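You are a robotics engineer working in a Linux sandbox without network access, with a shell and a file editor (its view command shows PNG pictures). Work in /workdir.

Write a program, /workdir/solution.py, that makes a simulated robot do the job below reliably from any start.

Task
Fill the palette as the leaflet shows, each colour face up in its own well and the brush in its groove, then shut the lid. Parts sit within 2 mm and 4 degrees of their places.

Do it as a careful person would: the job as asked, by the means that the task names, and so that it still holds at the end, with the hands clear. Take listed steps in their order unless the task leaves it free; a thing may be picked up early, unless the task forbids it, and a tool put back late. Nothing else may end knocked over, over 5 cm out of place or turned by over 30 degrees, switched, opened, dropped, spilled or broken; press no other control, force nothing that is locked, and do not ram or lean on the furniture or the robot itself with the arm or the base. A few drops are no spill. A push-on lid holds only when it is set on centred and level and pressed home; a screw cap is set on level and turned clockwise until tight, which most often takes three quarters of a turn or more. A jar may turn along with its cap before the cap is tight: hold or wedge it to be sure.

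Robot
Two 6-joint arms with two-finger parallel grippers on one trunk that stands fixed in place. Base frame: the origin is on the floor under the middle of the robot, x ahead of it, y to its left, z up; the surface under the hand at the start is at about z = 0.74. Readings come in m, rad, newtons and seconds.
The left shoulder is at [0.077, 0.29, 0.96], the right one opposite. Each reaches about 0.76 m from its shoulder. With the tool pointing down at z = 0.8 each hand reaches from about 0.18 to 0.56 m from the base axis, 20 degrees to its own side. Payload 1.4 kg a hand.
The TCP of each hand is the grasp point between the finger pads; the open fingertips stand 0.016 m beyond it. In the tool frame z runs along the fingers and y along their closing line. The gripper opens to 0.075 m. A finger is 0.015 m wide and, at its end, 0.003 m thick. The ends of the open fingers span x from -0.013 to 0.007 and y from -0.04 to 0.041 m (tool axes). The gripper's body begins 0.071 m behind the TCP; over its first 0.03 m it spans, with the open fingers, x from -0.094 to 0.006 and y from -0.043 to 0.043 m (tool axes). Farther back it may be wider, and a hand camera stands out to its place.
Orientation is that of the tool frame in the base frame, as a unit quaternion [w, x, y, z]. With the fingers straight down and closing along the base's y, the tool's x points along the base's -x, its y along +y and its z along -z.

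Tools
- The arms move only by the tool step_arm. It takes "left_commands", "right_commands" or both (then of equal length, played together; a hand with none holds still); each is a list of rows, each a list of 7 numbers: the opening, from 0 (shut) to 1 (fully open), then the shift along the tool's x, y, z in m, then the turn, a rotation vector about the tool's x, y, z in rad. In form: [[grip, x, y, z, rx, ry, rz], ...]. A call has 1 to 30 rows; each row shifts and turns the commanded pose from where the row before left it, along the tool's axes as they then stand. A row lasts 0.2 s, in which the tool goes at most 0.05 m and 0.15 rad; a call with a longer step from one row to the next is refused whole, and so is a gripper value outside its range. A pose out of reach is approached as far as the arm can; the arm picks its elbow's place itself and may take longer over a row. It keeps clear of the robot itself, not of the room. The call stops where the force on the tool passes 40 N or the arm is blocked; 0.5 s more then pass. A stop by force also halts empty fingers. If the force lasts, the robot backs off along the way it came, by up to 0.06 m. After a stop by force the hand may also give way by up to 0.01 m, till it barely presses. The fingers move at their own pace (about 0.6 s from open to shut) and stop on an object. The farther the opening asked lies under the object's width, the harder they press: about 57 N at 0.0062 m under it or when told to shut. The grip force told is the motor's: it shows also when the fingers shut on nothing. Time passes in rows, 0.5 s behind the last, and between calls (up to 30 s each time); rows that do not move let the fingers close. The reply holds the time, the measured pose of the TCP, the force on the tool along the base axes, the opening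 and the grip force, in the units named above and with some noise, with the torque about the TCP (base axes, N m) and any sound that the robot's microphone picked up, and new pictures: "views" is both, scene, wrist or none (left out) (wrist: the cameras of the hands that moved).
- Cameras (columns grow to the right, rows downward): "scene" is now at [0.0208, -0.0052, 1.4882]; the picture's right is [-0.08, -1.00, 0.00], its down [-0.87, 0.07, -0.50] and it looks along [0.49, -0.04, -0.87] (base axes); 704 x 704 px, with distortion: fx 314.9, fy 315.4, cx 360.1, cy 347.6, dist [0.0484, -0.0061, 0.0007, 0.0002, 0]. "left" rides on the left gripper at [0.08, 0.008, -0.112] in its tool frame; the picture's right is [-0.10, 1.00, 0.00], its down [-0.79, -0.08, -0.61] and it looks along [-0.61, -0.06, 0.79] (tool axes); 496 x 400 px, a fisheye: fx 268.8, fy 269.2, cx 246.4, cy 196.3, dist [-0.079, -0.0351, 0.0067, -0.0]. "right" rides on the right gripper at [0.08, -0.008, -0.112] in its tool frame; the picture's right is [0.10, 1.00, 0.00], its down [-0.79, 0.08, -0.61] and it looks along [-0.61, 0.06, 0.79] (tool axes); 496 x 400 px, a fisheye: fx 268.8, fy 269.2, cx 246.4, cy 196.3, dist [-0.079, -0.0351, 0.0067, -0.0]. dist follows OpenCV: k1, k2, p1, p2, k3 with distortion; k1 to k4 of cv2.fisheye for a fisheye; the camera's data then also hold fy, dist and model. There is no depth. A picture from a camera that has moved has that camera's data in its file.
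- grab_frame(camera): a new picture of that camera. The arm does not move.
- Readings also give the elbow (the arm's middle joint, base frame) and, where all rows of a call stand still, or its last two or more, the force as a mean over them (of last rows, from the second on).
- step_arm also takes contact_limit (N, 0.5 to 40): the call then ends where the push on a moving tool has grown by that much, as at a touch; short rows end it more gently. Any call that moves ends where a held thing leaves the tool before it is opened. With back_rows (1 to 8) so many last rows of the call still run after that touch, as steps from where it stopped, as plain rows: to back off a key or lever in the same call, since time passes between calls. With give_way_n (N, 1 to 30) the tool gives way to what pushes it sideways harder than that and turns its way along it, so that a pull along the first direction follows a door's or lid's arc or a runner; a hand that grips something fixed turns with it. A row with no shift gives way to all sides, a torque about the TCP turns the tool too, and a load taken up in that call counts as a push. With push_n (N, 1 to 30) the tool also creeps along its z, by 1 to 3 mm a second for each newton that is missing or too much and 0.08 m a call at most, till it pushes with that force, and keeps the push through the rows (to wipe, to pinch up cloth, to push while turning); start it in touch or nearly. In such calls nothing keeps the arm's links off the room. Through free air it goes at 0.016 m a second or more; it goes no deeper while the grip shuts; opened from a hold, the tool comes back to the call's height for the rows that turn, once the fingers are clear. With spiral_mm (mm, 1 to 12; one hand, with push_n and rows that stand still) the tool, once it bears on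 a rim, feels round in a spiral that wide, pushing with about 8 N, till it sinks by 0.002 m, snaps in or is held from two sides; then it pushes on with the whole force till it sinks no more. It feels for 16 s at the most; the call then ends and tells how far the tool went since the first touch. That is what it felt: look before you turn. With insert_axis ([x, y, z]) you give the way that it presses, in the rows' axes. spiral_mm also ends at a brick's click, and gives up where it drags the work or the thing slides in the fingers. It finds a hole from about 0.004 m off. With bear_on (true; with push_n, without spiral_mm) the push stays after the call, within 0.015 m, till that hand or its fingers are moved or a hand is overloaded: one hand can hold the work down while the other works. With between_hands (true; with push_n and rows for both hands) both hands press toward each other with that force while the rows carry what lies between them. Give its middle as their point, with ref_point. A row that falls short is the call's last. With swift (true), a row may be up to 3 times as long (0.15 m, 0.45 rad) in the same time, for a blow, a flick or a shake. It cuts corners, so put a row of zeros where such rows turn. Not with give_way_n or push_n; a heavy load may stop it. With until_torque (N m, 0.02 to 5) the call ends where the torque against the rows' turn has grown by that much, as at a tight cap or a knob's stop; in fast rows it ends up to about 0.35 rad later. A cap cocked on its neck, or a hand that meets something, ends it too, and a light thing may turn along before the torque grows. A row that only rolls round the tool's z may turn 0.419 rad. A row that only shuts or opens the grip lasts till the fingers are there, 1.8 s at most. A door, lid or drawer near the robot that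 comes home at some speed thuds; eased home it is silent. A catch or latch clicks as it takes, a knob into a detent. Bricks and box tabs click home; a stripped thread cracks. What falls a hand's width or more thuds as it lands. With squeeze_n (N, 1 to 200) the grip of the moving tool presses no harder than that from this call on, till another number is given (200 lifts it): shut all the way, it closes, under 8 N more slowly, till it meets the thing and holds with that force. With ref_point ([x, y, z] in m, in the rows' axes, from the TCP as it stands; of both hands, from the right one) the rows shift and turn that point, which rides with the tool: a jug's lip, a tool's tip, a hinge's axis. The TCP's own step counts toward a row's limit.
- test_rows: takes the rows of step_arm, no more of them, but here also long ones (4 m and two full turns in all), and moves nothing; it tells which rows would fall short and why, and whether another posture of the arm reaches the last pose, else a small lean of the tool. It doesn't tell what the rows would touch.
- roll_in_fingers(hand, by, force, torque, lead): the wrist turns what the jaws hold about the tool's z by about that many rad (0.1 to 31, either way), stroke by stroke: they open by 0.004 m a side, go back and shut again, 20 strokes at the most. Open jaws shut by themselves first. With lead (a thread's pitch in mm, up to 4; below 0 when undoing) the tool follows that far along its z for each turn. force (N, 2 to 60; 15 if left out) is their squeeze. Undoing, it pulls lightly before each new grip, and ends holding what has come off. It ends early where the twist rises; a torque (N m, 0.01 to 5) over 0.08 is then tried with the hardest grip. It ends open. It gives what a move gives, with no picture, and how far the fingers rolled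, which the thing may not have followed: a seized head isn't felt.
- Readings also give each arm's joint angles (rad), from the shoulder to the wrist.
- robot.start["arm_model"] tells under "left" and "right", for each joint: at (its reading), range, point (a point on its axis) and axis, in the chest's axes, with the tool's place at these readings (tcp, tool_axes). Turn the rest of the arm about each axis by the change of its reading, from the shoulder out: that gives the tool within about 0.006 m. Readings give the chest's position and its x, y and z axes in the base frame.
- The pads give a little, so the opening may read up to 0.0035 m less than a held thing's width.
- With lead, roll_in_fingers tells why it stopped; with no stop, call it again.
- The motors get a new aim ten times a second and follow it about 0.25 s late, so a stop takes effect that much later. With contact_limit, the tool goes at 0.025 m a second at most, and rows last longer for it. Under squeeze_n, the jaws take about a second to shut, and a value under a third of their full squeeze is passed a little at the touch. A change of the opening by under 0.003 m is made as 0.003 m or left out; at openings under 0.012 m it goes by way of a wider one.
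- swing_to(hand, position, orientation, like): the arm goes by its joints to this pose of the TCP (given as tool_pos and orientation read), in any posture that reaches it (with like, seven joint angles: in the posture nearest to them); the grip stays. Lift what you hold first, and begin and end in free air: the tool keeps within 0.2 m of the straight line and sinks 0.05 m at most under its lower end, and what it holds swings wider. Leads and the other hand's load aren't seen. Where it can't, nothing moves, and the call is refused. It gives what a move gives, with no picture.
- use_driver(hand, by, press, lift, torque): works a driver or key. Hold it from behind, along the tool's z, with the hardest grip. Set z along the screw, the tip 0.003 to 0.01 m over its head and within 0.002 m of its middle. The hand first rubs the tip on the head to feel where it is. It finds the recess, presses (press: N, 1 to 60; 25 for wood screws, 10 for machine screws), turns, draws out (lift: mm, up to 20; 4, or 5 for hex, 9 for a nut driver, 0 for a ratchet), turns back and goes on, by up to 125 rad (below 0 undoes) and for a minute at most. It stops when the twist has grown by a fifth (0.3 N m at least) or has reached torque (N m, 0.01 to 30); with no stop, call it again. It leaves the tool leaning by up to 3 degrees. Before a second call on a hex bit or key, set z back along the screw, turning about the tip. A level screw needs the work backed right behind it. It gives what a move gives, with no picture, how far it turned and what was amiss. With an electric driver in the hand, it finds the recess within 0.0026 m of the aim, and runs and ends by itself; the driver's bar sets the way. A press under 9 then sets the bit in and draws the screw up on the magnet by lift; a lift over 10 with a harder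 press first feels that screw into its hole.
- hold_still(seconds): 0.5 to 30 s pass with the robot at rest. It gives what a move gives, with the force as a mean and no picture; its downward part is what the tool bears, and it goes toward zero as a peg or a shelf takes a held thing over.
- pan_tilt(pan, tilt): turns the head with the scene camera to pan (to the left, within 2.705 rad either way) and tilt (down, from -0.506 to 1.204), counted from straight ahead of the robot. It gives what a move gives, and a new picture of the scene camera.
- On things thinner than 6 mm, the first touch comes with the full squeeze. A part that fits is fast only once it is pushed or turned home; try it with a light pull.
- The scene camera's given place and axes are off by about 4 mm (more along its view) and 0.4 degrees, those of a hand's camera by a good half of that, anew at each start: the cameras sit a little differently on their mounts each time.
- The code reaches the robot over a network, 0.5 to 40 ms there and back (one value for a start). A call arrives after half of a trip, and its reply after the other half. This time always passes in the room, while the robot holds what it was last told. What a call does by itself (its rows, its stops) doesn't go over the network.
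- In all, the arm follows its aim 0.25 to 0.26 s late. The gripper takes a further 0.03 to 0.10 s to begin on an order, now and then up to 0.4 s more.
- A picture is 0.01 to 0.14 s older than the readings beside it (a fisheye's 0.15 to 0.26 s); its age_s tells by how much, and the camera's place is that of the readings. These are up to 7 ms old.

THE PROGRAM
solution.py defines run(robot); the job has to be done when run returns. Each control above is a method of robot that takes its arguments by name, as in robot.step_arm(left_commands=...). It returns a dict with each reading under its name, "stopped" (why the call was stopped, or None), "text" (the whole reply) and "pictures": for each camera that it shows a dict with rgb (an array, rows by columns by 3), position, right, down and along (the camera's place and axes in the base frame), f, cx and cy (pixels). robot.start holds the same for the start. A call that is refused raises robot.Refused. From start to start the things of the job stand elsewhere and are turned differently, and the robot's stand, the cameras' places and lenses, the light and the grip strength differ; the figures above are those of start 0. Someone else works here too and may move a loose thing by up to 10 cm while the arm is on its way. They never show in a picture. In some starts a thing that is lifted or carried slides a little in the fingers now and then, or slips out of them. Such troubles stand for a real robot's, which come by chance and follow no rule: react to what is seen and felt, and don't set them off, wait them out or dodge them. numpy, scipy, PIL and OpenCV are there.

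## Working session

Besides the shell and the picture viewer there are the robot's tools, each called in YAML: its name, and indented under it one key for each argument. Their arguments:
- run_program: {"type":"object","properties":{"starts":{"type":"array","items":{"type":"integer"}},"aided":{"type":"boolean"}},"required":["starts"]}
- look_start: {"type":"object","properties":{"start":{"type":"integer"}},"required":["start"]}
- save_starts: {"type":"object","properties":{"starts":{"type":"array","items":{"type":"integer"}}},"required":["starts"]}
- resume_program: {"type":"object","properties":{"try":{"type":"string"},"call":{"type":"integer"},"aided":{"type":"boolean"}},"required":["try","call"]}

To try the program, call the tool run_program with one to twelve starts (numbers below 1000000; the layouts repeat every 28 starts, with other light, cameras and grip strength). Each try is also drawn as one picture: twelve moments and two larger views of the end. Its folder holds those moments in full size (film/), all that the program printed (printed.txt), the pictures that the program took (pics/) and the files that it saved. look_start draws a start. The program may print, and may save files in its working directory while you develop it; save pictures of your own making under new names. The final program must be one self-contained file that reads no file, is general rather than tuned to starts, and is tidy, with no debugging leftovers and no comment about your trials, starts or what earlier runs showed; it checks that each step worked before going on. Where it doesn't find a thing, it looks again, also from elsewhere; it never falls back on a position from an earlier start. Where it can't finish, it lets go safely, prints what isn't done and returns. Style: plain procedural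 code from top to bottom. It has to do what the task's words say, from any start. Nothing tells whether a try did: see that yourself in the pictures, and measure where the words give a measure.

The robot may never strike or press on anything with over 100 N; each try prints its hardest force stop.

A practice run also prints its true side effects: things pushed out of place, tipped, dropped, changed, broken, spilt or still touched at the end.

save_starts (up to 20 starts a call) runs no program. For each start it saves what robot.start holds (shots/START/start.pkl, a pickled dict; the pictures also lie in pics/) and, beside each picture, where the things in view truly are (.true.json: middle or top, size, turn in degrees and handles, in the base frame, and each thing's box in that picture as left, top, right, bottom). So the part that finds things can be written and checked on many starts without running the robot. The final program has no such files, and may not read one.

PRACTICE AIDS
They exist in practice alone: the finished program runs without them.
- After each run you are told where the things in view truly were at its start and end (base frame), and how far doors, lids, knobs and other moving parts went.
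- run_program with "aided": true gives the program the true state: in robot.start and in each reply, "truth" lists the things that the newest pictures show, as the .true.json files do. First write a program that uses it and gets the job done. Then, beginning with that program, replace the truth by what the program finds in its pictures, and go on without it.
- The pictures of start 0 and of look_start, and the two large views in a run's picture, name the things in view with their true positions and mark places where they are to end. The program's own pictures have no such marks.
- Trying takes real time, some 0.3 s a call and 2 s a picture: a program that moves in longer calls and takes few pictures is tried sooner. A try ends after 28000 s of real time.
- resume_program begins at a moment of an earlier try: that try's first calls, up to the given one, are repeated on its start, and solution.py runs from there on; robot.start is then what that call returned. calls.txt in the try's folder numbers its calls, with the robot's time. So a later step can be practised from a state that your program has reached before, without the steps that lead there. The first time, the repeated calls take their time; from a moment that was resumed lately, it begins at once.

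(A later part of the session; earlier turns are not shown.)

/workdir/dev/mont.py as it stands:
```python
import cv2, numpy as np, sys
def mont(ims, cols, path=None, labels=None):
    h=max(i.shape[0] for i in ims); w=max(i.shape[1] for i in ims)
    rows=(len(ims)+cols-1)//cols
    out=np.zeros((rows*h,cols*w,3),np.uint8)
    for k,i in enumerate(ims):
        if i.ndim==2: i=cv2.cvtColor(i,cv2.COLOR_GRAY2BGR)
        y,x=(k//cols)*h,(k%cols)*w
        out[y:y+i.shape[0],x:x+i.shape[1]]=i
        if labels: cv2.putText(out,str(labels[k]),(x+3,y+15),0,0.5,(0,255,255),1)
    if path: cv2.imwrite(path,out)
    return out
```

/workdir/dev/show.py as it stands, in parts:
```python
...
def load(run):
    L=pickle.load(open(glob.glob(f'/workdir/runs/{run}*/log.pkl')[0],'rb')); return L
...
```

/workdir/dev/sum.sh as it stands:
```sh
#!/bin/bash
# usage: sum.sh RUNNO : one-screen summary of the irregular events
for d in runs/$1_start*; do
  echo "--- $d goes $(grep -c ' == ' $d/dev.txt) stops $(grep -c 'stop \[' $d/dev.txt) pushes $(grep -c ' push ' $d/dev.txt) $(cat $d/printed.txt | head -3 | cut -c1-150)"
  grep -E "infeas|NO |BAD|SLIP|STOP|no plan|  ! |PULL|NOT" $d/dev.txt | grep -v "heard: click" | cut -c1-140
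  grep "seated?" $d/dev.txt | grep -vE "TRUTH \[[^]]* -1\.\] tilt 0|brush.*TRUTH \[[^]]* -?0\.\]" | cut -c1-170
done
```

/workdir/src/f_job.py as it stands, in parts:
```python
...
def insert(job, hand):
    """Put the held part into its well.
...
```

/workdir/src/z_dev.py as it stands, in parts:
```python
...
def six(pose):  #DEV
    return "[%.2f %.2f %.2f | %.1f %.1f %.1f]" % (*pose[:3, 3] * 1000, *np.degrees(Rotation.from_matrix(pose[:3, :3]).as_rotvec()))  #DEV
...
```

run_program:
  starts: [114,115,116,120,121,122,124,127,129,133,136,138]
  aided: true

```text
start 114: the program ran to its end; ended at 951 s after 794 calls; force stops 0; side effects: none; picture: runs/024_start114/film.png
truly, at the start (base frame, m): palette case middle [0.478, 0.01, 0.745], turned -3.0 degrees; round colour pan middle [0.459, 0.268, 0.748], turned -83.0 degrees; round colour pan middle [0.546, -0.293, 0.748], turned -98.0 degrees; round colour pan middle [0.535, 0.21, 0.748], turned -83.0 degrees; round colour pan middle [0.476, 0.134, 0.748], turned -83.0 degrees; round colour pan middle [0.467, 0.201, 0.748], turned -83.0 degrees; round colour pan middle [0.526, 0.277, 0.748], turned -83.0 degrees; round colour pan middle [0.569, -0.229, 0.748], turned 58.0 degrees; round colour pan middle [0.543, 0.142, 0.748], turned -83.0 degrees; oblong powder pan middle [0.464, -0.386, 0.748], turned -98.0 degrees; oblong powder pan middle [0.534, -0.38, 0.748], turned -98.0 degrees; double-ended brush middle [0.48, -0.259, 0.756], turned -98.0 degrees; palette lid middle [0.482, 0.102, 0.81], turned to 108.7 degrees (shut 0.0, open 108.0); pressed pan tray middle [0.501, 0.205, 0.745], turned -83.0 degrees; pan and brush tray middle [0.51, -0.306, 0.748], turned -98.0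 degrees; face cloth middle [0.546, 0.466, 0.758], its own corners [[0.644, 0.554, 0.756], [0.455, 0.555, 0.747], [0.446, 0.403, 0.747], [0.644, 0.376, 0.751]], 39% lying open
truly, at the end (base frame, m): palette case middle [0.442, 0.008, 0.745], turned -2.0 degrees; round colour pan middle [0.353, 0.047, 0.75], turned -143.0 degrees; round colour pan middle [0.393, 0.045, 0.75], turned -11.0 degrees; round colour pan middle [0.433, 0.044, 0.75], turned 175.0 degrees; round colour pan middle [0.472, 0.042, 0.75], turned -135.0 degrees; round colour pan middle [0.351, 0.007, 0.75], turned -118.0 degrees; round colour pan middle [0.391, 0.006, 0.75], turned -169.0 degrees; round colour pan middle [0.431, 0.004, 0.75], turned 43.0 degrees; round colour pan middle [0.47, 0.002, 0.75], turned 54.0 degrees; oblong powder pan middle [0.526, 0.04, 0.75], turned -2.0 degrees; oblong powder pan middle [0.524, 0.001, 0.75], turned -2.0 degrees; double-ended brush middle [0.442, -0.034, 0.751], turned -1.0 degrees; face cloth middle [0.546, 0.466, 0.758], its own corners [[0.644, 0.554, 0.756], [0.455, 0.555, 0.747], [0.446, 0.403, 0.747], [0.644, 0.376, 0.751]], 39% lying open; face cloth tray middle [0.545, 0.465, 0.76], turned -90.0 degrees; pan and brush tray middle [0.51, -0.306, 0.748], turned -98.0 degrees; pressed pan tray middle [0.501, 0.205, 0.745], turned -83.0 degrees
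truly, parts that move: palette lid turns from 0 (shut) to 108 (open) degrees: 108.7 at the start, -0 to 110 on the way, -0 at the end

start 115: the program ran to its end; ended at 1268 s after 1020 calls; force stops 0; side effects: none; picture: runs/024_start115/film.png
truly, at the start (base frame, m): palette case middle [0.489, 0.101, 0.745], turned 22.0 degrees; round colour pan middle [0.469, 0.44, 0.748], turned -88.0 degrees; round colour pan middle [0.547, -0.138, 0.748], turned -86.0 degrees; round colour pan middle [0.539, 0.374, 0.748], turned -88.0 degrees; round colour pan middle [0.474, 0.304, 0.748], turned -88.0 degrees; round colour pan middle [0.471, 0.372, 0.748], turned -88.0 degrees; round colour pan middle [0.537, 0.442, 0.748], turned -88.0 degrees; round colour pan middle [0.542, -0.071, 0.748], turned -86.0 degrees; round colour pan middle [0.541, 0.306, 0.748], turned -88.0 degrees; oblong powder pan middle [0.485, -0.245, 0.748], turned -86.0 degrees; oblong powder pan middle [0.553, -0.225, 0.748], turned -86.0 degrees; double-ended brush middle [0.475, -0.118, 0.756], turned -86.0 degrees; palette lid middle [0.454, 0.185, 0.81], turned to 108.7 degrees (shut 0.0, open 108.0); pressed pan tray middle [0.505, 0.373, 0.745], turned -88.0 degrees; pan and brush tray middle [0.514, -0.158, 0.748], turned -86.0 degrees; face cloth middle [0.546, 0.616, 0.758], its own corners [[0.644, 0.704, 0.756], [0.455, 0.705, 0.747], [0.446, 0.553, 0.747], [0.644, 0.526, 0.751]], 39% lying open
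truly, at the end (base frame, m): palette case middle [0.489, 0.101, 0.745], turned 22.0 degrees; round colour pan middle [0.391, 0.099, 0.75], turned -94.0 degrees; round colour pan middle [0.428, 0.115, 0.75], turned -103.0 degrees; round colour pan middle [0.466, 0.129, 0.75], turned 116.0 degrees; round colour pan middle [0.503, 0.144, 0.75], turned -96.0 degrees; round colour pan middle [0.406, 0.062, 0.75], turned 96.0 degrees; round colour pan middle [0.443, 0.077, 0.75], turned 11.0 degrees; round colour pan middle [0.48, 0.092, 0.75], turned -91.0 degrees; round colour pan middle [0.518, 0.107, 0.75], turned -92.0 degrees; oblong powder pan middle [0.553, 0.165, 0.75], turned -158.0 degrees; oblong powder pan middle [0.567, 0.128, 0.75], turned 22.0 degrees; double-ended brush middle [0.506, 0.062, 0.751], turned 22.0 degrees; pressed pan tray middle [0.505, 0.373, 0.745], turned -88.0 degrees; face cloth middle [0.546, 0.616, 0.758], its own corners [[0.644, 0.704, 0.756], [0.455, 0.705, 0.747], [0.446, 0.553, 0.747], [0.644, 0.526, 0.751]], 39% lying open; face cloth tray middle [0.545, 0.615, 0.76], turned -90.0 degrees; pan and brush tray middle [0.513, -0.158, 0.748], turned -86.0 degrees
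truly, parts that move: palette lid turns from 0 (shut) to 108 (open) degrees: 108.7 at the start, -0 to 109.2 on the way, -0 at the end

start 116: the program ran to its end; ended at 1155 s after 907 calls; force stops 0; side effects: none; picture: runs/024_start116/film.png
truly, at the start (base frame, m): palette case middle [0.549, -0.081, 0.745], turned -82.0 degrees; round colour pan middle [0.471, 0.254, 0.748], turned -86.0 degrees; round colour pan middle [0.554, -0.337, 0.748], turned -90.0 degrees; round colour pan middle [0.543, 0.19, 0.748], turned -86.0 degrees; round colour pan middle [0.48, 0.118, 0.748], turned -86.0 degrees; round colour pan middle [0.476, 0.186, 0.748], turned -86.0 degrees; round colour pan middle [0.539, 0.258, 0.748], turned -86.0 degrees; round colour pan middle [0.558, -0.254, 0.748], turned -109.0 degrees; round colour pan middle [0.548, 0.123, 0.748], turned -86.0 degrees; oblong powder pan middle [0.485, -0.44, 0.748], turned -90.0 degrees; oblong powder pan middle [0.554, -0.425, 0.748], turned -90.0 degrees; double-ended brush middle [0.484, -0.312, 0.756], turned -90.0 degrees; pan and brush tray middle [0.52, -0.355, 0.748], turned -90.0 degrees; palette lid middle [0.639, -0.068, 0.81], turned to 108.7 degrees (shut 0.0, open 108.0); face cloth middle [0.546, 0.416, 0.758], its own corners [[0.644, 0.504, 0.756], [0.455, 0.505, 0.747], [0.446, 0.353, 0.747], [0.644, 0.326, 0.751]], 39% lying open; face cloth tray middle [0.545, 0.415, 0.76], turned -90.0 degrees
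truly, at the end (base frame, m): palette case middle [0.549, -0.083, 0.745], turned -81.0 degrees; round colour pan middle [0.57, 0.013, 0.75], turned -69.0 degrees; round colour pan middle [0.576, -0.028, 0.75], turned -70.0 degrees; round colour pan middle [0.582, -0.066, 0.75], turned 65.0 degrees; round colour pan middle [0.588, -0.107, 0.75], turned -113.0 degrees; round colour pan middle [0.53, 0.007, 0.75], turned -52.0 degrees; round colour pan middle [0.536, -0.033, 0.75], turned -84.0 degrees; round colour pan middle [0.542, -0.073, 0.75], turned -47.0 degrees; round colour pan middle [0.548, -0.113, 0.75], turned -12.0 degrees; oblong powder pan middle [0.595, -0.159, 0.75], turned -81.0 degrees; oblong powder pan middle [0.556, -0.165, 0.75], turned -82.0 degrees; double-ended brush middle [0.507, -0.089, 0.751], turned 99.0 degrees; pan and brush tray middle [0.52, -0.355, 0.748], turned -90.0 degrees; face cloth middle [0.546, 0.416, 0.758], its own corners [[0.644, 0.504, 0.756], [0.455, 0.505, 0.747], [0.446, 0.353, 0.747], [0.644, 0.326, 0.751]], 39% lying open; face cloth tray middle [0.545, 0.415, 0.76], turned -90.0 degrees; pressed pan tray middle [0.51, 0.188, 0.745], turned -86.0 degrees
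truly, parts that move: palette lid turns from 0 (shut) to 108 (open) degrees: 108.7 at the start, 108.7 to 109.1 on the way, 109.1 at the end
Not done: shutting the lid

start 120: the program ran to its end; ended at 1091 s after 901 calls; force stops 0; side effects: none; picture: runs/024_start120/film.png
truly, at the start (base frame, m): palette case middle [0.466, 0.033, 0.745], turned -17.0 degrees; round colour pan middle [0.41, 0.397, 0.748], turned -86.0 degrees; round colour pan middle [0.5, -0.201, 0.748], turned -86.0 degrees; round colour pan middle [0.482, 0.334, 0.748], turned -86.0 degrees; round colour pan middle [0.419, 0.262, 0.748], turned -86.0 degrees; round colour pan middle [0.414, 0.33, 0.748], turned -86.0 degrees; round colour pan middle [0.478, 0.402, 0.748], turned -86.0 degrees; round colour pan middle [0.495, -0.134, 0.748], turned -86.0 degrees; round colour pan middle [0.486, 0.266, 0.748], turned -86.0 degrees; oblong powder pan middle [0.437, -0.308, 0.748], turned -86.0 degrees; oblong powder pan middle [0.505, -0.288, 0.748], turned -86.0 degrees; double-ended brush middle [0.428, -0.18, 0.756], turned -86.0 degrees; face cloth middle [0.496, 0.566, 0.758], its own corners [[0.594, 0.654, 0.756], [0.405, 0.655, 0.747], [0.396, 0.503, 0.747], [0.594, 0.476, 0.751]], 39% lying open; face cloth tray middle [0.495, 0.565, 0.76], turned -90.0 degrees; pan and brush tray middle [0.467, -0.221, 0.748], turned -86.0 degrees; pressed pan tray middle [0.448, 0.332, 0.745], turned -86.0 degrees
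truly, at the end (base frame, m): palette case middle [0.467, 0.033, 0.745], turned -17.0 degrees; round colour pan middle [0.39, 0.092, 0.75], turned -149.0 degrees; round colour pan middle [0.428, 0.082, 0.75], turned -6.0 degrees; round colour pan middle [0.466, 0.07, 0.75], turned 152.0 degrees; round colour pan middle [0.505, 0.058, 0.75], turned -110.0 degrees; round colour pan middle [0.378, 0.054, 0.75], turned -143.0 degrees; round colour pan middle [0.416, 0.042, 0.75], turned -169.0 degrees; round colour pan middle [0.454, 0.032, 0.75], turned 39.0 degrees; round colour pan middle [0.493, 0.02, 0.75], turned -3.0 degrees; oblong powder pan middle [0.556, 0.042, 0.75], turned -17.0 degrees; oblong powder pan middle [0.545, 0.004, 0.75], turned 163.0 degrees; double-ended brush middle [0.456, -0.008, 0.751], turned 164.0 degrees; pressed pan tray middle [0.448, 0.332, 0.745], turned -86.0 degrees; face cloth middle [0.496, 0.566, 0.758], its own corners [[0.594, 0.654, 0.756], [0.405, 0.655, 0.747], [0.396, 0.503, 0.747], [0.594, 0.476, 0.751]], 39% lying open; face cloth tray middle [0.495, 0.565, 0.76], turned -90.0 degrees; pan and brush tray middle [0.467, -0.221, 0.748], turned -86.0 degrees
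truly, parts that move: palette lid turns from 0 (shut) to 108 (open) degrees: 108.7 at the start, -0 to 109.8 on the way, -0 at the end

start 121: the program ran to its end; ended at 1105 s after 932 calls; force stops 0; side effects: none; picture: runs/024_start121/film.png
truly, at the start (base frame, m): palette case middle [0.523, -0.091, 0.745], turned -143.0 degrees; round colour pan middle [0.419, 0.251, 0.748], turned -95.0 degrees; round colour pan middle [0.503, -0.349, 0.748], turned -89.0 degrees; round colour pan middle [0.48, 0.178, 0.748], turned -95.0 degrees; round colour pan middle [0.406, 0.116, 0.748], turned -95.0 degrees; round colour pan middle [0.413, 0.184, 0.748], turned -95.0 degrees; round colour pan middle [0.486, 0.245, 0.748], turned -95.0 degrees; round colour pan middle [0.502, -0.282, 0.748], turned -89.0 degrees; round colour pan middle [0.474, 0.11, 0.748], turned -95.0 degrees; oblong powder pan middle [0.436, -0.453, 0.748], turned -89.0 degrees; oblong powder pan middle [0.505, -0.437, 0.748], turned -89.0 degrees; double-ended brush middle [0.433, -0.325, 0.756], turned -89.0 degrees; pressed pan tray middle [0.446, 0.181, 0.745], turned -95.0 degrees; palette lid middle [0.578, -0.164, 0.81], turned to 108.7 degrees (shut 0.0, open 108.0); pan and brush tray middle [0.469, -0.367, 0.748], turned -89.0 degrees; face cloth middle [0.496, 0.416, 0.758], its own corners [[0.594, 0.504, 0.756], [0.405, 0.505, 0.747], [0.396, 0.353, 0.747], [0.594, 0.326, 0.751]], 39% lying open
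truly, at the end (base frame, m): palette case middle [0.523, -0.091, 0.745], turned -143.0 degrees; round colour pan middle [0.617, -0.064, 0.75], turned -51.0 degrees; round colour pan middle [0.584, -0.088, 0.75], turned -60.0 degrees; round colour pan middle [0.553, -0.113, 0.75], turned -166.0 degrees; round colour pan middle [0.521, -0.137, 0.75], turned -151.0 degrees; round colour pan middle [0.593, -0.033, 0.75], turned -139.0 degrees; round colour pan middle [0.56, -0.056, 0.75], turned -104.0 degrees; round colour pan middle [0.528, -0.08, 0.75], turned -161.0 degrees; round colour pan middle [0.497, -0.104, 0.75], turned 112.0 degrees; oblong powder pan middle [0.478, -0.169, 0.75], turned 37.0 degrees; oblong powder pan middle [0.454, -0.138, 0.75], turned 37.0 degrees; double-ended brush middle [0.499, -0.057, 0.751], turned 38.0 degrees; face cloth middle [0.496, 0.416, 0.758], its own corners [[0.594, 0.504, 0.756], [0.405, 0.505, 0.747], [0.396, 0.353, 0.747], [0.594, 0.326, 0.751]], 39% lying open; pan and brush tray middle [0.469, -0.367, 0.748], turned -89.0 degrees; face cloth tray middle [0.495, 0.415, 0.76], turned -90.0 degrees; pressed pan tray middle [0.446, 0.181, 0.745], turned -95.0 degrees
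truly, parts that move: palette lid turns from 0 (shut) to 108 (open) degrees: 108.7 at the start, -0 to 109.4 on the way, -0 at the end

start 122: the program ran to its end; ended at 1059 s after 887 calls; force stops 0; side effects: none; picture: runs/024_start122/film.png
truly, at the start (base frame, m): palette case middle [0.478, 0.019, 0.745], turned 1.0 degrees; round colour pan middle [0.468, 0.354, 0.748], turned -88.0 degrees; round colour pan middle [0.548, -0.24, 0.748], turned -88.0 degrees; round colour pan middle [0.537, 0.288, 0.748], turned -88.0 degrees; round colour pan middle [0.471, 0.218, 0.748], turned -88.0 degrees; round colour pan middle [0.469, 0.286, 0.748], turned -88.0 degrees; round colour pan middle [0.535, 0.356, 0.748], turned -88.0 degrees; round colour pan middle [0.526, -0.182, 0.748], turned 167.0 degrees; round colour pan middle [0.539, 0.22, 0.748], turned -88.0 degrees; oblong powder pan middle [0.482, -0.345, 0.748], turned -88.0 degrees; oblong powder pan middle [0.55, -0.328, 0.748], turned -88.0 degrees; double-ended brush middle [0.477, -0.217, 0.756], turned -88.0 degrees; pan and brush tray middle [0.514, -0.259, 0.748], turned -88.0 degrees; face cloth middle [0.546, 0.516, 0.758], its own corners [[0.644, 0.604, 0.756], [0.455, 0.605, 0.747], [0.446, 0.453, 0.747], [0.644, 0.426, 0.751]], 39% lying open; face cloth tray middle [0.545, 0.515, 0.76], turned -90.0 degrees; pressed pan tray middle [0.503, 0.287, 0.745], turned -88.0 degrees
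truly, at the end (base frame, m): palette case middle [0.44, 0.017, 0.745], turned 2.0 degrees; round colour pan middle [0.348, 0.048, 0.75], turned -109.0 degrees; round colour pan middle [0.387, 0.049, 0.75], turned 9.0 degrees; round colour pan middle [0.428, 0.051, 0.75], turned 107.0 degrees; round colour pan middle [0.468, 0.053, 0.75], turned 163.0 degrees; round colour pan middle [0.349, 0.007, 0.75], turned -90.0 degrees; round colour pan middle [0.39, 0.01, 0.75], turned -174.0 degrees; round colour pan middle [0.43, 0.011, 0.75], turned -156.0 degrees; round colour pan middle [0.469, 0.013, 0.75], turned -90.0 degrees; oblong powder pan middle [0.522, 0.056, 0.75], turned 3.0 degrees; oblong powder pan middle [0.523, 0.015, 0.75], turned 2.0 degrees; double-ended brush middle [0.443, -0.025, 0.751], turned -177.0 degrees; face cloth middle [0.546, 0.516, 0.758], its own corners [[0.644, 0.604, 0.756], [0.455, 0.605, 0.747], [0.446, 0.453, 0.747], [0.644, 0.426, 0.751]], 39% lying open; face cloth tray middle [0.545, 0.515, 0.76], turned -90.0 degrees; pressed pan tray middle [0.503, 0.287, 0.745], turned -88.0 degrees; pan and brush tray middle [0.514, -0.259, 0.748], turned -88.0 degrees
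truly, parts that move: palette lid turns from 0 (shut) to 108 (open) degrees: 108.7 at the start, -0 to 110 on the way, -0 at the end

start 124: the program ran to its end; ended at 1167 s after 979 calls; force stops 0; side effects: none; picture: runs/024_start124/film.png
truly, at the start (base frame, m): palette case middle [0.511, -0.012, 0.745], turned -23.0 degrees; round colour pan middle [0.431, 0.279, 0.748], turned -92.0 degrees; round colour pan middle [0.504, -0.287, 0.748], turned -90.0 degrees; round colour pan middle [0.497, 0.209, 0.748], turned -92.0 degrees; round colour pan middle [0.428, 0.143, 0.748], turned -92.0 degrees; round colour pan middle [0.429, 0.211, 0.748], turned -92.0 degrees; round colour pan middle [0.499, 0.277, 0.748], turned -92.0 degrees; round colour pan middle [0.488, -0.237, 0.748], turned 117.0 degrees; round colour pan middle [0.496, 0.142, 0.748], turned -92.0 degrees; oblong powder pan middle [0.435, -0.39, 0.748], turned -90.0 degrees; oblong powder pan middle [0.504, -0.375, 0.748], turned -90.0 degrees; double-ended brush middle [0.434, -0.262, 0.756], turned -90.0 degrees; pressed pan tray middle [0.463, 0.21, 0.745], turned -92.0 degrees; palette lid middle [0.547, 0.071, 0.81], turned to 108.7 degrees (shut 0.0, open 108.0); pan and brush tray middle [0.47, -0.305, 0.748], turned -90.0 degrees; face cloth middle [0.496, 0.466, 0.758], its own corners [[0.594, 0.554, 0.756], [0.405, 0.555, 0.747], [0.396, 0.403, 0.747], [0.594, 0.376, 0.751]], 39% lying open
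truly, at the end (base frame, m): palette case middle [0.511, -0.013, 0.745], turned -23.0 degrees; round colour pan middle [0.44, 0.055, 0.75], turned -125.0 degrees; round colour pan middle [0.477, 0.04, 0.75], turned -23.0 degrees; round colour pan middle [0.515, 0.024, 0.75], turned -96.0 degrees; round colour pan middle [0.551, 0.009, 0.75], turned 129.0 degrees; round colour pan middle [0.426, 0.018, 0.75], turned -170.0 degrees; round colour pan middle [0.462, 0.003, 0.75], turned -114.0 degrees; round colour pan middle [0.498, -0.013, 0.75], turned -64.0 degrees; round colour pan middle [0.536, -0.029, 0.75], turned 10.0 degrees; oblong powder pan middle [0.601, -0.013, 0.75], turned -23.0 degrees; oblong powder pan middle [0.585, -0.05, 0.75], turned -23.0 degrees; double-ended brush middle [0.494, -0.052, 0.751], turned 157.0 degrees; face cloth middle [0.496, 0.466, 0.758], its own corners [[0.594, 0.554, 0.756], [0.405, 0.555, 0.747], [0.396, 0.403, 0.747], [0.594, 0.376, 0.751]], 39% lying open; face cloth tray middle [0.495, 0.465, 0.76], turned -90.0 degrees; pan and brush tray middle [0.47, -0.305, 0.748], turned -90.0 degrees; pressed pan tray middle [0.464, 0.211, 0.745], turned -92.0 degrees
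truly, parts that move: palette lid turns from 0 (shut) to 108 (open) degrees: 108.7 at the start, -0 to 109 on the way, -0 at the end

start 127: the program ran to its end; ended at 1178 s after 961 calls; force stops 0; side effects: none; picture: runs/024_start127/film.png
truly, at the start (base frame, m): palette case middle [0.446, -0.165, 0.745], turned -170.0 degrees; round colour pan middle [0.429, 0.212, 0.748], turned -99.0 degrees; round colour pan middle [0.51, -0.39, 0.748], turned -92.0 degrees; round colour pan middle [0.487, 0.135, 0.748], turned -99.0 degrees; round colour pan middle [0.409, 0.078, 0.748], turned -99.0 degrees; round colour pan middle [0.419, 0.145, 0.748], turned -99.0 degrees; round colour pan middle [0.497, 0.202, 0.748], turned -99.0 degrees; round colour pan middle [0.495, -0.319, 0.748], turned 18.0 degrees; round colour pan middle [0.477, 0.068, 0.748], turned -99.0 degrees; oblong powder pan middle [0.438, -0.491, 0.748], turned -92.0 degrees; oblong powder pan middle [0.507, -0.478, 0.748], turned -92.0 degrees; double-ended brush middle [0.44, -0.363, 0.756], turned -92.0 degrees; palette lid middle [0.462, -0.255, 0.81], turned to 108.7 degrees (shut 0.0, open 108.0); face cloth middle [0.496, 0.366, 0.758], its own corners [[0.594, 0.454, 0.756], [0.405, 0.455, 0.747], [0.396, 0.303, 0.747], [0.594, 0.276, 0.751]], 39% lying open; face cloth tray middle [0.495, 0.365, 0.76], turned -90.0 degrees; pan and brush tray middle [0.475, -0.407, 0.748], turned -92.0 degrees
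truly, at the end (base frame, m): palette case middle [0.446, -0.166, 0.745], turned -170.0 degrees; round colour pan middle [0.542, -0.184, 0.75], turned 64.0 degrees; round colour pan middle [0.502, -0.191, 0.75], turned 89.0 degrees; round colour pan middle [0.464, -0.198, 0.75], turned -5.0 degrees; round colour pan middle [0.424, -0.205, 0.75], turned 65.0 degrees; round colour pan middle [0.534, -0.144, 0.75], turned -31.0 degrees; round colour pan middle [0.496, -0.152, 0.75], turned 114.0 degrees; round colour pan middle [0.456, -0.159, 0.75], turned -33.0 degrees; round colour pan middle [0.416, -0.166, 0.75], turned -118.0 degrees; oblong powder pan middle [0.37, -0.216, 0.75], turned 10.0 degrees; oblong powder pan middle [0.363, -0.176, 0.75], turned 10.0 degrees; double-ended brush middle [0.44, -0.124, 0.751], turned -169.0 degrees; pan and brush tray middle [0.473, -0.407, 0.748], turned -91.0 degrees; face cloth middle [0.496, 0.366, 0.758], its own corners [[0.594, 0.454, 0.756], [0.405, 0.455, 0.747], [0.396, 0.303, 0.747], [0.594, 0.276, 0.751]], 39% lying open; face cloth tray middle [0.495, 0.365, 0.76], turned -90.0 degrees; palette lid middle [0.446, -0.164, 0.759], turned to -0.0 degrees (shut 0.0, open 108.0)
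truly, parts that move: palette lid turns from 0 (shut) to 108 (open) degrees: 108.7 at the start, -0 to 110 on the way, -0 at the end

start 129: the program ran to its end; ended at 1401 s after 1187 calls; force stops 0; side effects: none; picture: runs/024_start129/film.png
truly, at the start (base frame, m): palette case middle [0.5, -0.115, 0.745], turned 173.0 degrees; round colour pan middle [0.456, 0.238, 0.748], turned -85.0 degrees; round colour pan middle [0.533, -0.331, 0.748], turned -89.0 degrees; round colour pan middle [0.53, 0.176, 0.748], turned -85.0 degrees; round colour pan middle [0.468, 0.103, 0.748], turned -85.0 degrees; round colour pan middle [0.462, 0.17, 0.748], turned -85.0 degrees; round colour pan middle [0.524, 0.244, 0.748], turned -85.0 degrees; round colour pan middle [0.532, -0.264, 0.748], turned -89.0 degrees; round colour pan middle [0.535, 0.108, 0.748], turned -85.0 degrees; oblong powder pan middle [0.467, -0.435, 0.748], turned -89.0 degrees; oblong powder pan middle [0.535, -0.419, 0.748], turned -89.0 degrees; double-ended brush middle [0.463, -0.307, 0.756], turned -89.0 degrees; palette lid middle [0.489, -0.205, 0.81], turned to 108.7 degrees (shut 0.0, open 108.0); pan and brush tray middle [0.5, -0.349, 0.748], turned -89.0 degrees; face cloth middle [0.546, 0.416, 0.758], its own corners [[0.644, 0.504, 0.756], [0.455, 0.505, 0.747], [0.446, 0.353, 0.747], [0.644, 0.326, 0.751]], 39% lying open; face cloth tray middle [0.545, 0.415, 0.76], turned -90.0 degrees
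truly, at the end (base frame, m): palette case middle [0.501, -0.115, 0.745], turned 173.0 degrees; round colour pan middle [0.587, -0.161, 0.75], turned -84.0 degrees; round colour pan middle [0.547, -0.156, 0.75], turned -96.0 degrees; round colour pan middle [0.507, -0.151, 0.75], turned 101.0 degrees; round colour pan middle [0.467, -0.146, 0.75], turned -39.0 degrees; round colour pan middle [0.591, -0.121, 0.75], turned -87.0 degrees; round colour pan middle [0.551, -0.116, 0.75], turned -97.0 degrees; round colour pan middle [0.512, -0.111, 0.75], turned -158.0 degrees; round colour pan middle [0.473, -0.106, 0.75], turned -30.0 degrees; oblong powder pan middle [0.414, -0.139, 0.75], turned -7.0 degrees; oblong powder pan middle [0.419, -0.1, 0.75], turned -7.0 degrees; double-ended brush middle [0.507, -0.073, 0.751], turned 173.0 degrees; pan and brush tray middle [0.5, -0.349, 0.748], turned -89.0 degrees; face cloth middle [0.546, 0.416, 0.758], its own corners [[0.644, 0.504, 0.756], [0.455, 0.505, 0.747], [0.446, 0.353, 0.747], [0.644, 0.326, 0.751]], 39% lying open; face cloth tray middle [0.545, 0.415, 0.76], turned -90.0 degrees; pressed pan tray middle [0.496, 0.173, 0.745], turned -85.0 degrees
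truly, parts that move: palette lid turns from 0 (shut) to 108 (open) degrees: 108.7 at the start, -0 to 108.9 on the way, -0 at the end

start 133: the program ran to its end; ended at 950 s after 795 calls; force stops 0; side effects: none; picture: runs/024_start133/film.png
truly, at the start (base frame, m): palette case middle [0.515, 0.046, 0.745], turned -24.0 degrees; round colour pan middle [0.435, 0.388, 0.748], turned -89.0 degrees; round colour pan middle [0.491, -0.207, 0.748], turned -94.0 degrees; round colour pan middle [0.505, 0.321, 0.748], turned -89.0 degrees; round colour pan middle [0.438, 0.252, 0.748], turned -89.0 degrees; round colour pan middle [0.437, 0.32, 0.748], turned -89.0 degrees; round colour pan middle [0.503, 0.389, 0.748], turned -89.0 degrees; round colour pan middle [0.514, -0.124, 0.748], turned 56.0 degrees; round colour pan middle [0.506, 0.253, 0.748], turned -89.0 degrees; oblong powder pan middle [0.415, -0.304, 0.748], turned -94.0 degrees; oblong powder pan middle [0.485, -0.294, 0.748], turned -94.0 degrees; double-ended brush middle [0.423, -0.176, 0.756], turned -94.0 degrees; pressed pan tray middle [0.471, 0.321, 0.745], turned -89.0 degrees; pan and brush tray middle [0.456, -0.222, 0.748], turned -94.0 degrees; palette lid middle [0.552, 0.13, 0.81], turned to 108.7 degrees (shut 0.0, open 108.0); face cloth middle [0.496, 0.566, 0.758], its own corners [[0.594, 0.654, 0.756], [0.405, 0.655, 0.747], [0.396, 0.503, 0.747], [0.594, 0.476, 0.751]], 39% lying open
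truly, at the end (base frame, m): palette case middle [0.474, 0.051, 0.745], turned -23.0 degrees; round colour pan middle [0.404, 0.119, 0.75], turned -142.0 degrees; round colour pan middle [0.441, 0.102, 0.75], turned -26.0 degrees; round colour pan middle [0.477, 0.087, 0.75], turned 101.0 degrees; round colour pan middle [0.514, 0.072, 0.75], turned 135.0 degrees; round colour pan middle [0.388, 0.082, 0.75], turned -111.0 degrees; round colour pan middle [0.425, 0.066, 0.75], turned 168.0 degrees; round colour pan middle [0.462, 0.051, 0.75], turned 135.0 degrees; round colour pan middle [0.499, 0.035, 0.75], turned 10.0 degrees; oblong powder pan middle [0.563, 0.05, 0.75], turned -23.0 degrees; oblong powder pan middle [0.548, 0.014, 0.75], turned -23.0 degrees; double-ended brush middle [0.458, 0.012, 0.751], turned 157.0 degrees; pressed pan tray middle [0.471, 0.321, 0.745], turned -89.0 degrees; face cloth middle [0.496, 0.566, 0.758], its own corners [[0.594, 0.654, 0.756], [0.405, 0.655, 0.747], [0.396, 0.503, 0.747], [0.594, 0.476, 0.751]], 39% lying open; face cloth tray middle [0.495, 0.565, 0.76], turned -90.0 degrees; pan and brush tray middle [0.456, -0.222, 0.748], turned -94.0 degrees
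truly, parts that move: palette lid turns from 0 (shut) to 108 (open) degrees: 108.7 at the start, 0 to 109.9 on the way, -0 at the end

start 136: the program ran to its end; ended at 941 s after 773 calls; force stops 0; side effects: none; picture: runs/024_start136/film.png
truly, at the start (base frame, m): palette case middle [0.454, 0.056, 0.745], turned -13.0 degrees; round colour pan middle [0.438, 0.402, 0.748], turned -100.0 degrees; round colour pan middle [0.482, -0.189, 0.748], turned -80.0 degrees; round colour pan middle [0.493, 0.323, 0.748], turned -100.0 degrees; round colour pan middle [0.414, 0.268, 0.748], turned -100.0 degrees; round colour pan middle [0.426, 0.335, 0.748], turned -100.0 degrees; round colour pan middle [0.505, 0.39, 0.748], turned -100.0 degrees; round colour pan middle [0.46, -0.132, 0.748], turned 103.0 degrees; round colour pan middle [0.481, 0.256, 0.748], turned -100.0 degrees; oblong powder pan middle [0.432, -0.302, 0.748], turned -80.0 degrees; oblong powder pan middle [0.497, -0.276, 0.748], turned -80.0 degrees; double-ended brush middle [0.409, -0.176, 0.756], turned -80.0 degrees; palette lid middle [0.475, 0.145, 0.81], turned to 108.7 degrees (shut 0.0, open 108.0); pan and brush tray middle [0.452, -0.213, 0.748], turned -80.0 degrees; pressed pan tray middle [0.46, 0.329, 0.745], turned -100.0 degrees; face cloth middle [0.496, 0.566, 0.758], its own corners [[0.594, 0.654, 0.756], [0.405, 0.655, 0.747], [0.396, 0.503, 0.747], [0.594, 0.476, 0.751]], 39% lying open
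truly, at the end (base frame, m): palette case middle [0.455, 0.056, 0.745], turned -13.0 degrees; round colour pan middle [0.373, 0.11, 0.75], turned -151.0 degrees; round colour pan middle [0.412, 0.101, 0.75], turned -2.0 degrees; round colour pan middle [0.452, 0.092, 0.75], turned 109.0 degrees; round colour pan middle [0.49, 0.083, 0.75], turned 145.0 degrees; round colour pan middle [0.364, 0.071, 0.75], turned -153.0 degrees; round colour pan middle [0.404, 0.063, 0.75], turned -125.0 degrees; round colour pan middle [0.443, 0.053, 0.75], turned 78.0 degrees; round colour pan middle [0.481, 0.044, 0.75], turned -115.0 degrees; oblong powder pan middle [0.544, 0.071, 0.75], turned -13.0 degrees; oblong powder pan middle [0.534, 0.033, 0.75], turned 167.0 degrees; double-ended brush middle [0.445, 0.014, 0.751], turned 167.0 degrees; pressed pan tray middle [0.46, 0.329, 0.745], turned -100.0 degrees; face cloth middle [0.496, 0.566, 0.758], its own corners [[0.594, 0.654, 0.756], [0.405, 0.655, 0.747], [0.396, 0.503, 0.747], [0.594, 0.476, 0.751]], 39% lying open; face cloth tray middle [0.495, 0.565, 0.76], turned -90.0 degrees; pan and brush tray middle [0.452, -0.213, 0.748], turned -80.0 degrees
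truly, parts that move: palette lid turns from 0 (shut) to 108 (open) degrees: 108.7 at the start, -0 to 109.1 on the way, -0 at the end

start 138: the program ran to its end; ended at 1108 s after 944 calls; force stops 0; side effects: none; picture: runs/024_start138/film.png
truly, at the start (base frame, m): palette case middle [0.543, -0.121, 0.745], turned -104.0 degrees; round colour pan middle [0.489, 0.209, 0.748], turned -97.0 degrees; round colour pan middle [0.53, -0.395, 0.748], turned -83.0 degrees; round colour pan middle [0.548, 0.132, 0.748], turned -97.0 degrees; round colour pan middle [0.472, 0.074, 0.748], turned -97.0 degrees; round colour pan middle [0.48, 0.141, 0.748], turned -97.0 degrees; round colour pan middle [0.556, 0.2, 0.748], turned -97.0 degrees; round colour pan middle [0.522, -0.329, 0.748], turned -83.0 degrees; round colour pan middle [0.539, 0.065, 0.748], turned -97.0 degrees; oblong powder pan middle [0.475, -0.506, 0.748], turned -83.0 degrees; oblong powder pan middle [0.541, -0.482, 0.748], turned -83.0 degrees; double-ended brush middle [0.457, -0.379, 0.756], turned -83.0 degrees; palette lid middle [0.632, -0.142, 0.81], turned to 108.4 degrees (shut 0.0, open 108.0); face cloth middle [0.546, 0.366, 0.758], its own corners [[0.644, 0.454, 0.756], [0.455, 0.455, 0.747], [0.446, 0.303, 0.747], [0.644, 0.276, 0.751]], 39% lying open; face cloth tray middle [0.545, 0.365, 0.76], turned -90.0 degrees; pan and brush tray middle [0.499, -0.417, 0.748], turned -83.0 degrees
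truly, at the end (base frame, m): palette case middle [0.543, -0.121, 0.745], turned -104.0 degrees; round colour pan middle [0.599, -0.041, 0.75], turned -65.0 degrees; round colour pan middle [0.589, -0.08, 0.75], turned -94.0 degrees; round colour pan middle [0.581, -0.118, 0.75], turned -137.0 degrees; round colour pan middle [0.572, -0.157, 0.75], turned -114.0 degrees; round colour pan middle [0.56, -0.032, 0.75], turned -88.0 degrees; round colour pan middle [0.55, -0.07, 0.75], turned 39.0 degrees; round colour pan middle [0.541, -0.109, 0.75], turned -56.0 degrees; round colour pan middle [0.532, -0.149, 0.75], turned -75.0 degrees; oblong powder pan middle [0.559, -0.21, 0.75], turned -104.0 degrees; oblong powder pan middle [0.52, -0.2, 0.75], turned -104.0 degrees; double-ended brush middle [0.502, -0.11, 0.751], turned 76.0 degrees; pan and brush tray middle [0.499, -0.417, 0.748], turned -83.0 degrees; face cloth middle [0.546, 0.366, 0.758], its own corners [[0.644, 0.454, 0.756], [0.455, 0.455, 0.747], [0.446, 0.303, 0.747], [0.644, 0.276, 0.751]], 39% lying open; face cloth tray middle [0.545, 0.365, 0.76], turned -90.0 degrees
truly, parts that move: palette lid turns from 0 (shut) to 108 (open) degrees: 108.4 at the start, -0 to 109 on the way, -0 at the end
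```

```bash
cd /workdir && dev/sum.sh 024; tail -12 runs/024_start116/dev.txt | cut -c1-200
```

```text
--- runs/024_start114 goes 14 stops 1 pushes 3 
#8 PULL left 1.193377988322548 [-86.00 16.00 13.20 | 0.0 180.0 0.0]
--- runs/024_start115 goes 19 stops 5 pushes 3 
#75 NO ROUTE [0.533 0.325 0.781 0.346 0.259 0.03 ] [0.514 0.111 0.789 0.22  0.262 0.051]
#168 entry infeasible
#176 entry infeasible
#183 entry infeasible
--- runs/024_start116 goes 16 stops 2 pushes 3 Not done: shutting the lid
--- runs/024_start120 goes 16 stops 1 pushes 4 
#180 seated? cream 0.86 [0.22 -8.58 2.93 | 1.5 3.0 2.2] pinned [ 0.09 -4.39] TRUTH [-0. -5.  1.] tilt 11
--- runs/024_start121 goes 17 stops 6 pushes 6 
--- runs/024_start122 goes 14 stops 2 pushes 4 
#7 PULL left 1.0541537155191416 [-86.00 16.00 13.20 | 0.0 180.0 0.0]
#150 entry infeasible
--- runs/024_start124 goes 18 stops 2 pushes 3 
#187 BAD GRIP 0.047
--- runs/024_start127 goes 20 stops 5 pushes 3 
#90 BAD GRIP 0.0
#94 SETTLE STOP None [-0.027  0.    -0.024]
#94    ! 499.1 right stopped in row 10 (right hand): the arm was blocked; the commanded pose is now the measured one []
#96 pick infeasible
--- runs/024_start129 goes 23 stops 8 pushes 6 
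#42 entry infeasible
#81 entry infeasible
--- runs/024_start133 goes 14 stops 1 pushes 3 
#7 PULL left 1.4800719011019619 [-31.00 -4.84 13.93 | -116.4 116.4 20.5]
#79 BAD GRIP 0.0
#85 BAD GRIP 0.0
--- runs/024_start136 goes 14 stops 1 pushes 3 
#136 entry infeasible
--- runs/024_start138 goes 17 stops 6 pushes 3 
#27 BAD GRIP 0.0
#206 round [ 0.  -0.1 -0. ] [3, 7]
#207 shut 0.0087 [1.09 0.13 -1.89 | 0.0 0.9 0.2] range -3.3
#208 case skew [-7.77 -14.88 -0.37 | -0.6 1.9 3.5] 0.88 aim [ 0.5  -0.1   0.79 -1.35  0.01 -0.01] cost 0.0
#210 laid [0. 0. 0.] [-1. -0. -0.] [4.02 -0.33 0.71 | 0.1 -0.4 -0.0] tip 4.4 range -2.9 share 0.89 room 83 [4, 3, 4]
#211 released TRUTH [ 2. -2.  2.] tilt 15
#212 push brush [-1. -0. -0.] 4.0 cost 0.1 [ 0.52 -0.16  0.75  0.21  0.15  0.03] askew -90
#216 pushed (-13.3 0.5 0.1|-1 0 -2) (-12.8 -1.2 -1.1|1 2 -1) (-11.5 -0.2 -1.6|2 2 1) (-9.9 0.1 -1.5|2 1 2) (-7.5 0.5 -1.5|2 1 3) (-5.8 0.8 -0.7|2 0 3) (-3.1 -0.1 1.0|1 1 2) (-1.2 0.3 0.7|1 0 1) (1.1 0
#217 spot case 0.62
#217 seated? brush 0.92 [-0.85 -1.84 -0.00 | -0.0 0.0 0.4] eye [   5. -133.  123.] 0.97 TRUTH [-1. -1.  0.] tilt 15
#219 lid right 0.085 [ 0.75 -0.14  0.83  0.23  0.87  0.  ]
#220 lid right 0.085 [ 0.75 -0.14  0.83  0.23  0.87  0.  ]
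#221 lid right 0.085 [ 0.75 -0.14  0.83  0.23  0.87  0.  ]
```

```bash
cd /workdir && cat dev/calls.py | head -30; python - <<'E'
import sys; sys.path.insert(0,'dev')
from show import *
L=pickle.load(open('runs/024_start116/log.pkl','rb'))
calls=[e for e in L if e['kind']=='call']
for e in calls[-10:]:
    print(e['t'],e['hand'],six(e['cmd']),six(e['read']),e['stopped']); print('    ',[l[:300] for l in e['text'].splitlines() if 'reach' in l])
for e in [e for e in L if e['kind']=='route'][-6:]: print(e['route'].round(2))
E
tail -12 runs/024_start116/calls.txt | cut -c1-200
```

```text
import sys; sys.path.insert(0,'dev')
from show import *
L=load(sys.argv[1]); a,b=int(sys.argv[2]),int(sys.argv[3]); on=False; o=[]
for e in L:
    if e['kind']=='view' and e['n']==b: break
    if e['kind']=='view' and e['n']>=a: on=True; o.append('\n#%d'%e['n'])
    if on and e['kind']=='call':
        o.append('(%.1f %.1f %.1f|%.0f %.0f %.0f)'%(*carry(e['read'],TIP)*1000,*(e['cmd']-e['read'])[:3,3]*1000)+('!' if 'reach' in e['text'] or e['stopped'] else ''))
print(*o)
1114.8 right [518.37 -161.44 784.99 | -19.3 171.0 4.5] [516.20 -161.90 778.40 | -19.0 171.7 4.3] None
     []
1115.9 right [518.39 -161.39 806.02 | -19.3 171.0 4.5] [516.30 -162.20 799.80 | -19.0 171.6 4.5] None
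     []
1117.5 right [499.62 -126.62 808.77 | 3.4 156.0 -0.7] [500.30 -126.50 804.90 | 3.5 156.4 -0.3] None
     []
1121.3 right [254.41 -452.36 946.17 | -44.5 -174.4 -0.0] [252.80 -450.30 944.40 | 44.8 173.6 -0.2] None
     []
1128.7 right [738.97 -144.25 899.11 | -14.8 129.3 6.9] [715.50 -155.40 894.10 | -15.2 130.7 6.6] None
     ['right hand out of reach, approached as far as the arm can: row 21 (row 21: the arm is stretched; short by 0.022 m and 0.0 rad)']
1133.2 right [254.37 -452.44 946.19 | 44.5 174.4 -0.0] [256.60 -448.90 943.40 | 44.5 172.4 0.7] None
     []
1139.4 right [738.93 -144.26 899.12 | -14.8 129.3 6.9] [718.60 -152.30 905.00 | -14.5 129.2 6.9] None
     ['right hand out of reach, approached as far as the arm can: row 21 (row 21: the arm is stretched; short by 0.024 m and 0.0 rad)']
1143.8 right [254.36 -452.34 946.23 | -44.5 -174.4 0.0] [257.60 -450.40 942.70 | 44.6 172.5 1.1] None
     []
1150.0 right [738.93 -144.27 899.13 | -14.8 129.3 6.9] [717.40 -153.50 909.50 | -14.9 129.3 7.0] None
     ['right hand out of reach, approached as far as the arm can: row 21 (row 21: the arm is stretched; short by 0.023 m and 0.0 rad)']
1154.3 right [254.39 -452.38 946.17 | 44.5 174.4 -0.0] [257.60 -449.90 942.40 | 44.3 172.3 0.9] None
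     []
[[ 0.25 -0.45  0.93 -0.5  -0.    0.  ]
 [ 0.66 -0.18  0.92  0.23  0.87  0.  ]
 [ 0.75 -0.14  0.88  0.23  0.87  0.  ]]
[[ 0.72 -0.15  0.88  0.23  0.85 -0.  ]
 [ 0.68 -0.15  0.92  0.23  0.85 -0.  ]
 [ 0.25 -0.45  0.93 -0.5  -0.    0.  ]]
[[ 0.25 -0.45  0.93 -0.5   0.   -0.  ]
 [ 0.66 -0.18  0.92  0.23  0.87  0.  ]
 [ 0.75 -0.14  0.88  0.23  0.87  0.  ]]
[[ 0.73 -0.15  0.89  0.22  0.88  0.  ]
 [ 0.69 -0.19  0.92  0.22  0.88  0.  ]
 [ 0.25 -0.45  0.93 -0.5  -0.    0.  ]]
[[ 0.25 -0.45  0.93 -0.5  -0.   -0.  ]
 [ 0.66 -0.18  0.92  0.23  0.87  0.  ]
 [ 0.75 -0.14  0.88  0.23  0.87  0.  ]]
[[ 0.73 -0.15  0.9   0.23  0.87  0.  ]
 [ 0.69 -0.19  0.92  0.23  0.87  0.  ]
 [ 0.25 -0.45  0.93 -0.5  -0.    0.  ]]
896 1121.3 s step_arm
897 1122.3 s pan_tilt
898 1123.5 s pan_tilt
899 1128.7 s step_arm
900 1133.2 s step_arm
901 1134.2 s pan_tilt
902 1139.4 s step_arm
903 1143.8 s step_arm
904 1144.8 s pan_tilt
905 1150.0 s step_arm
906 1154.3 s step_arm
907 1155.3 s pan_tilt
```

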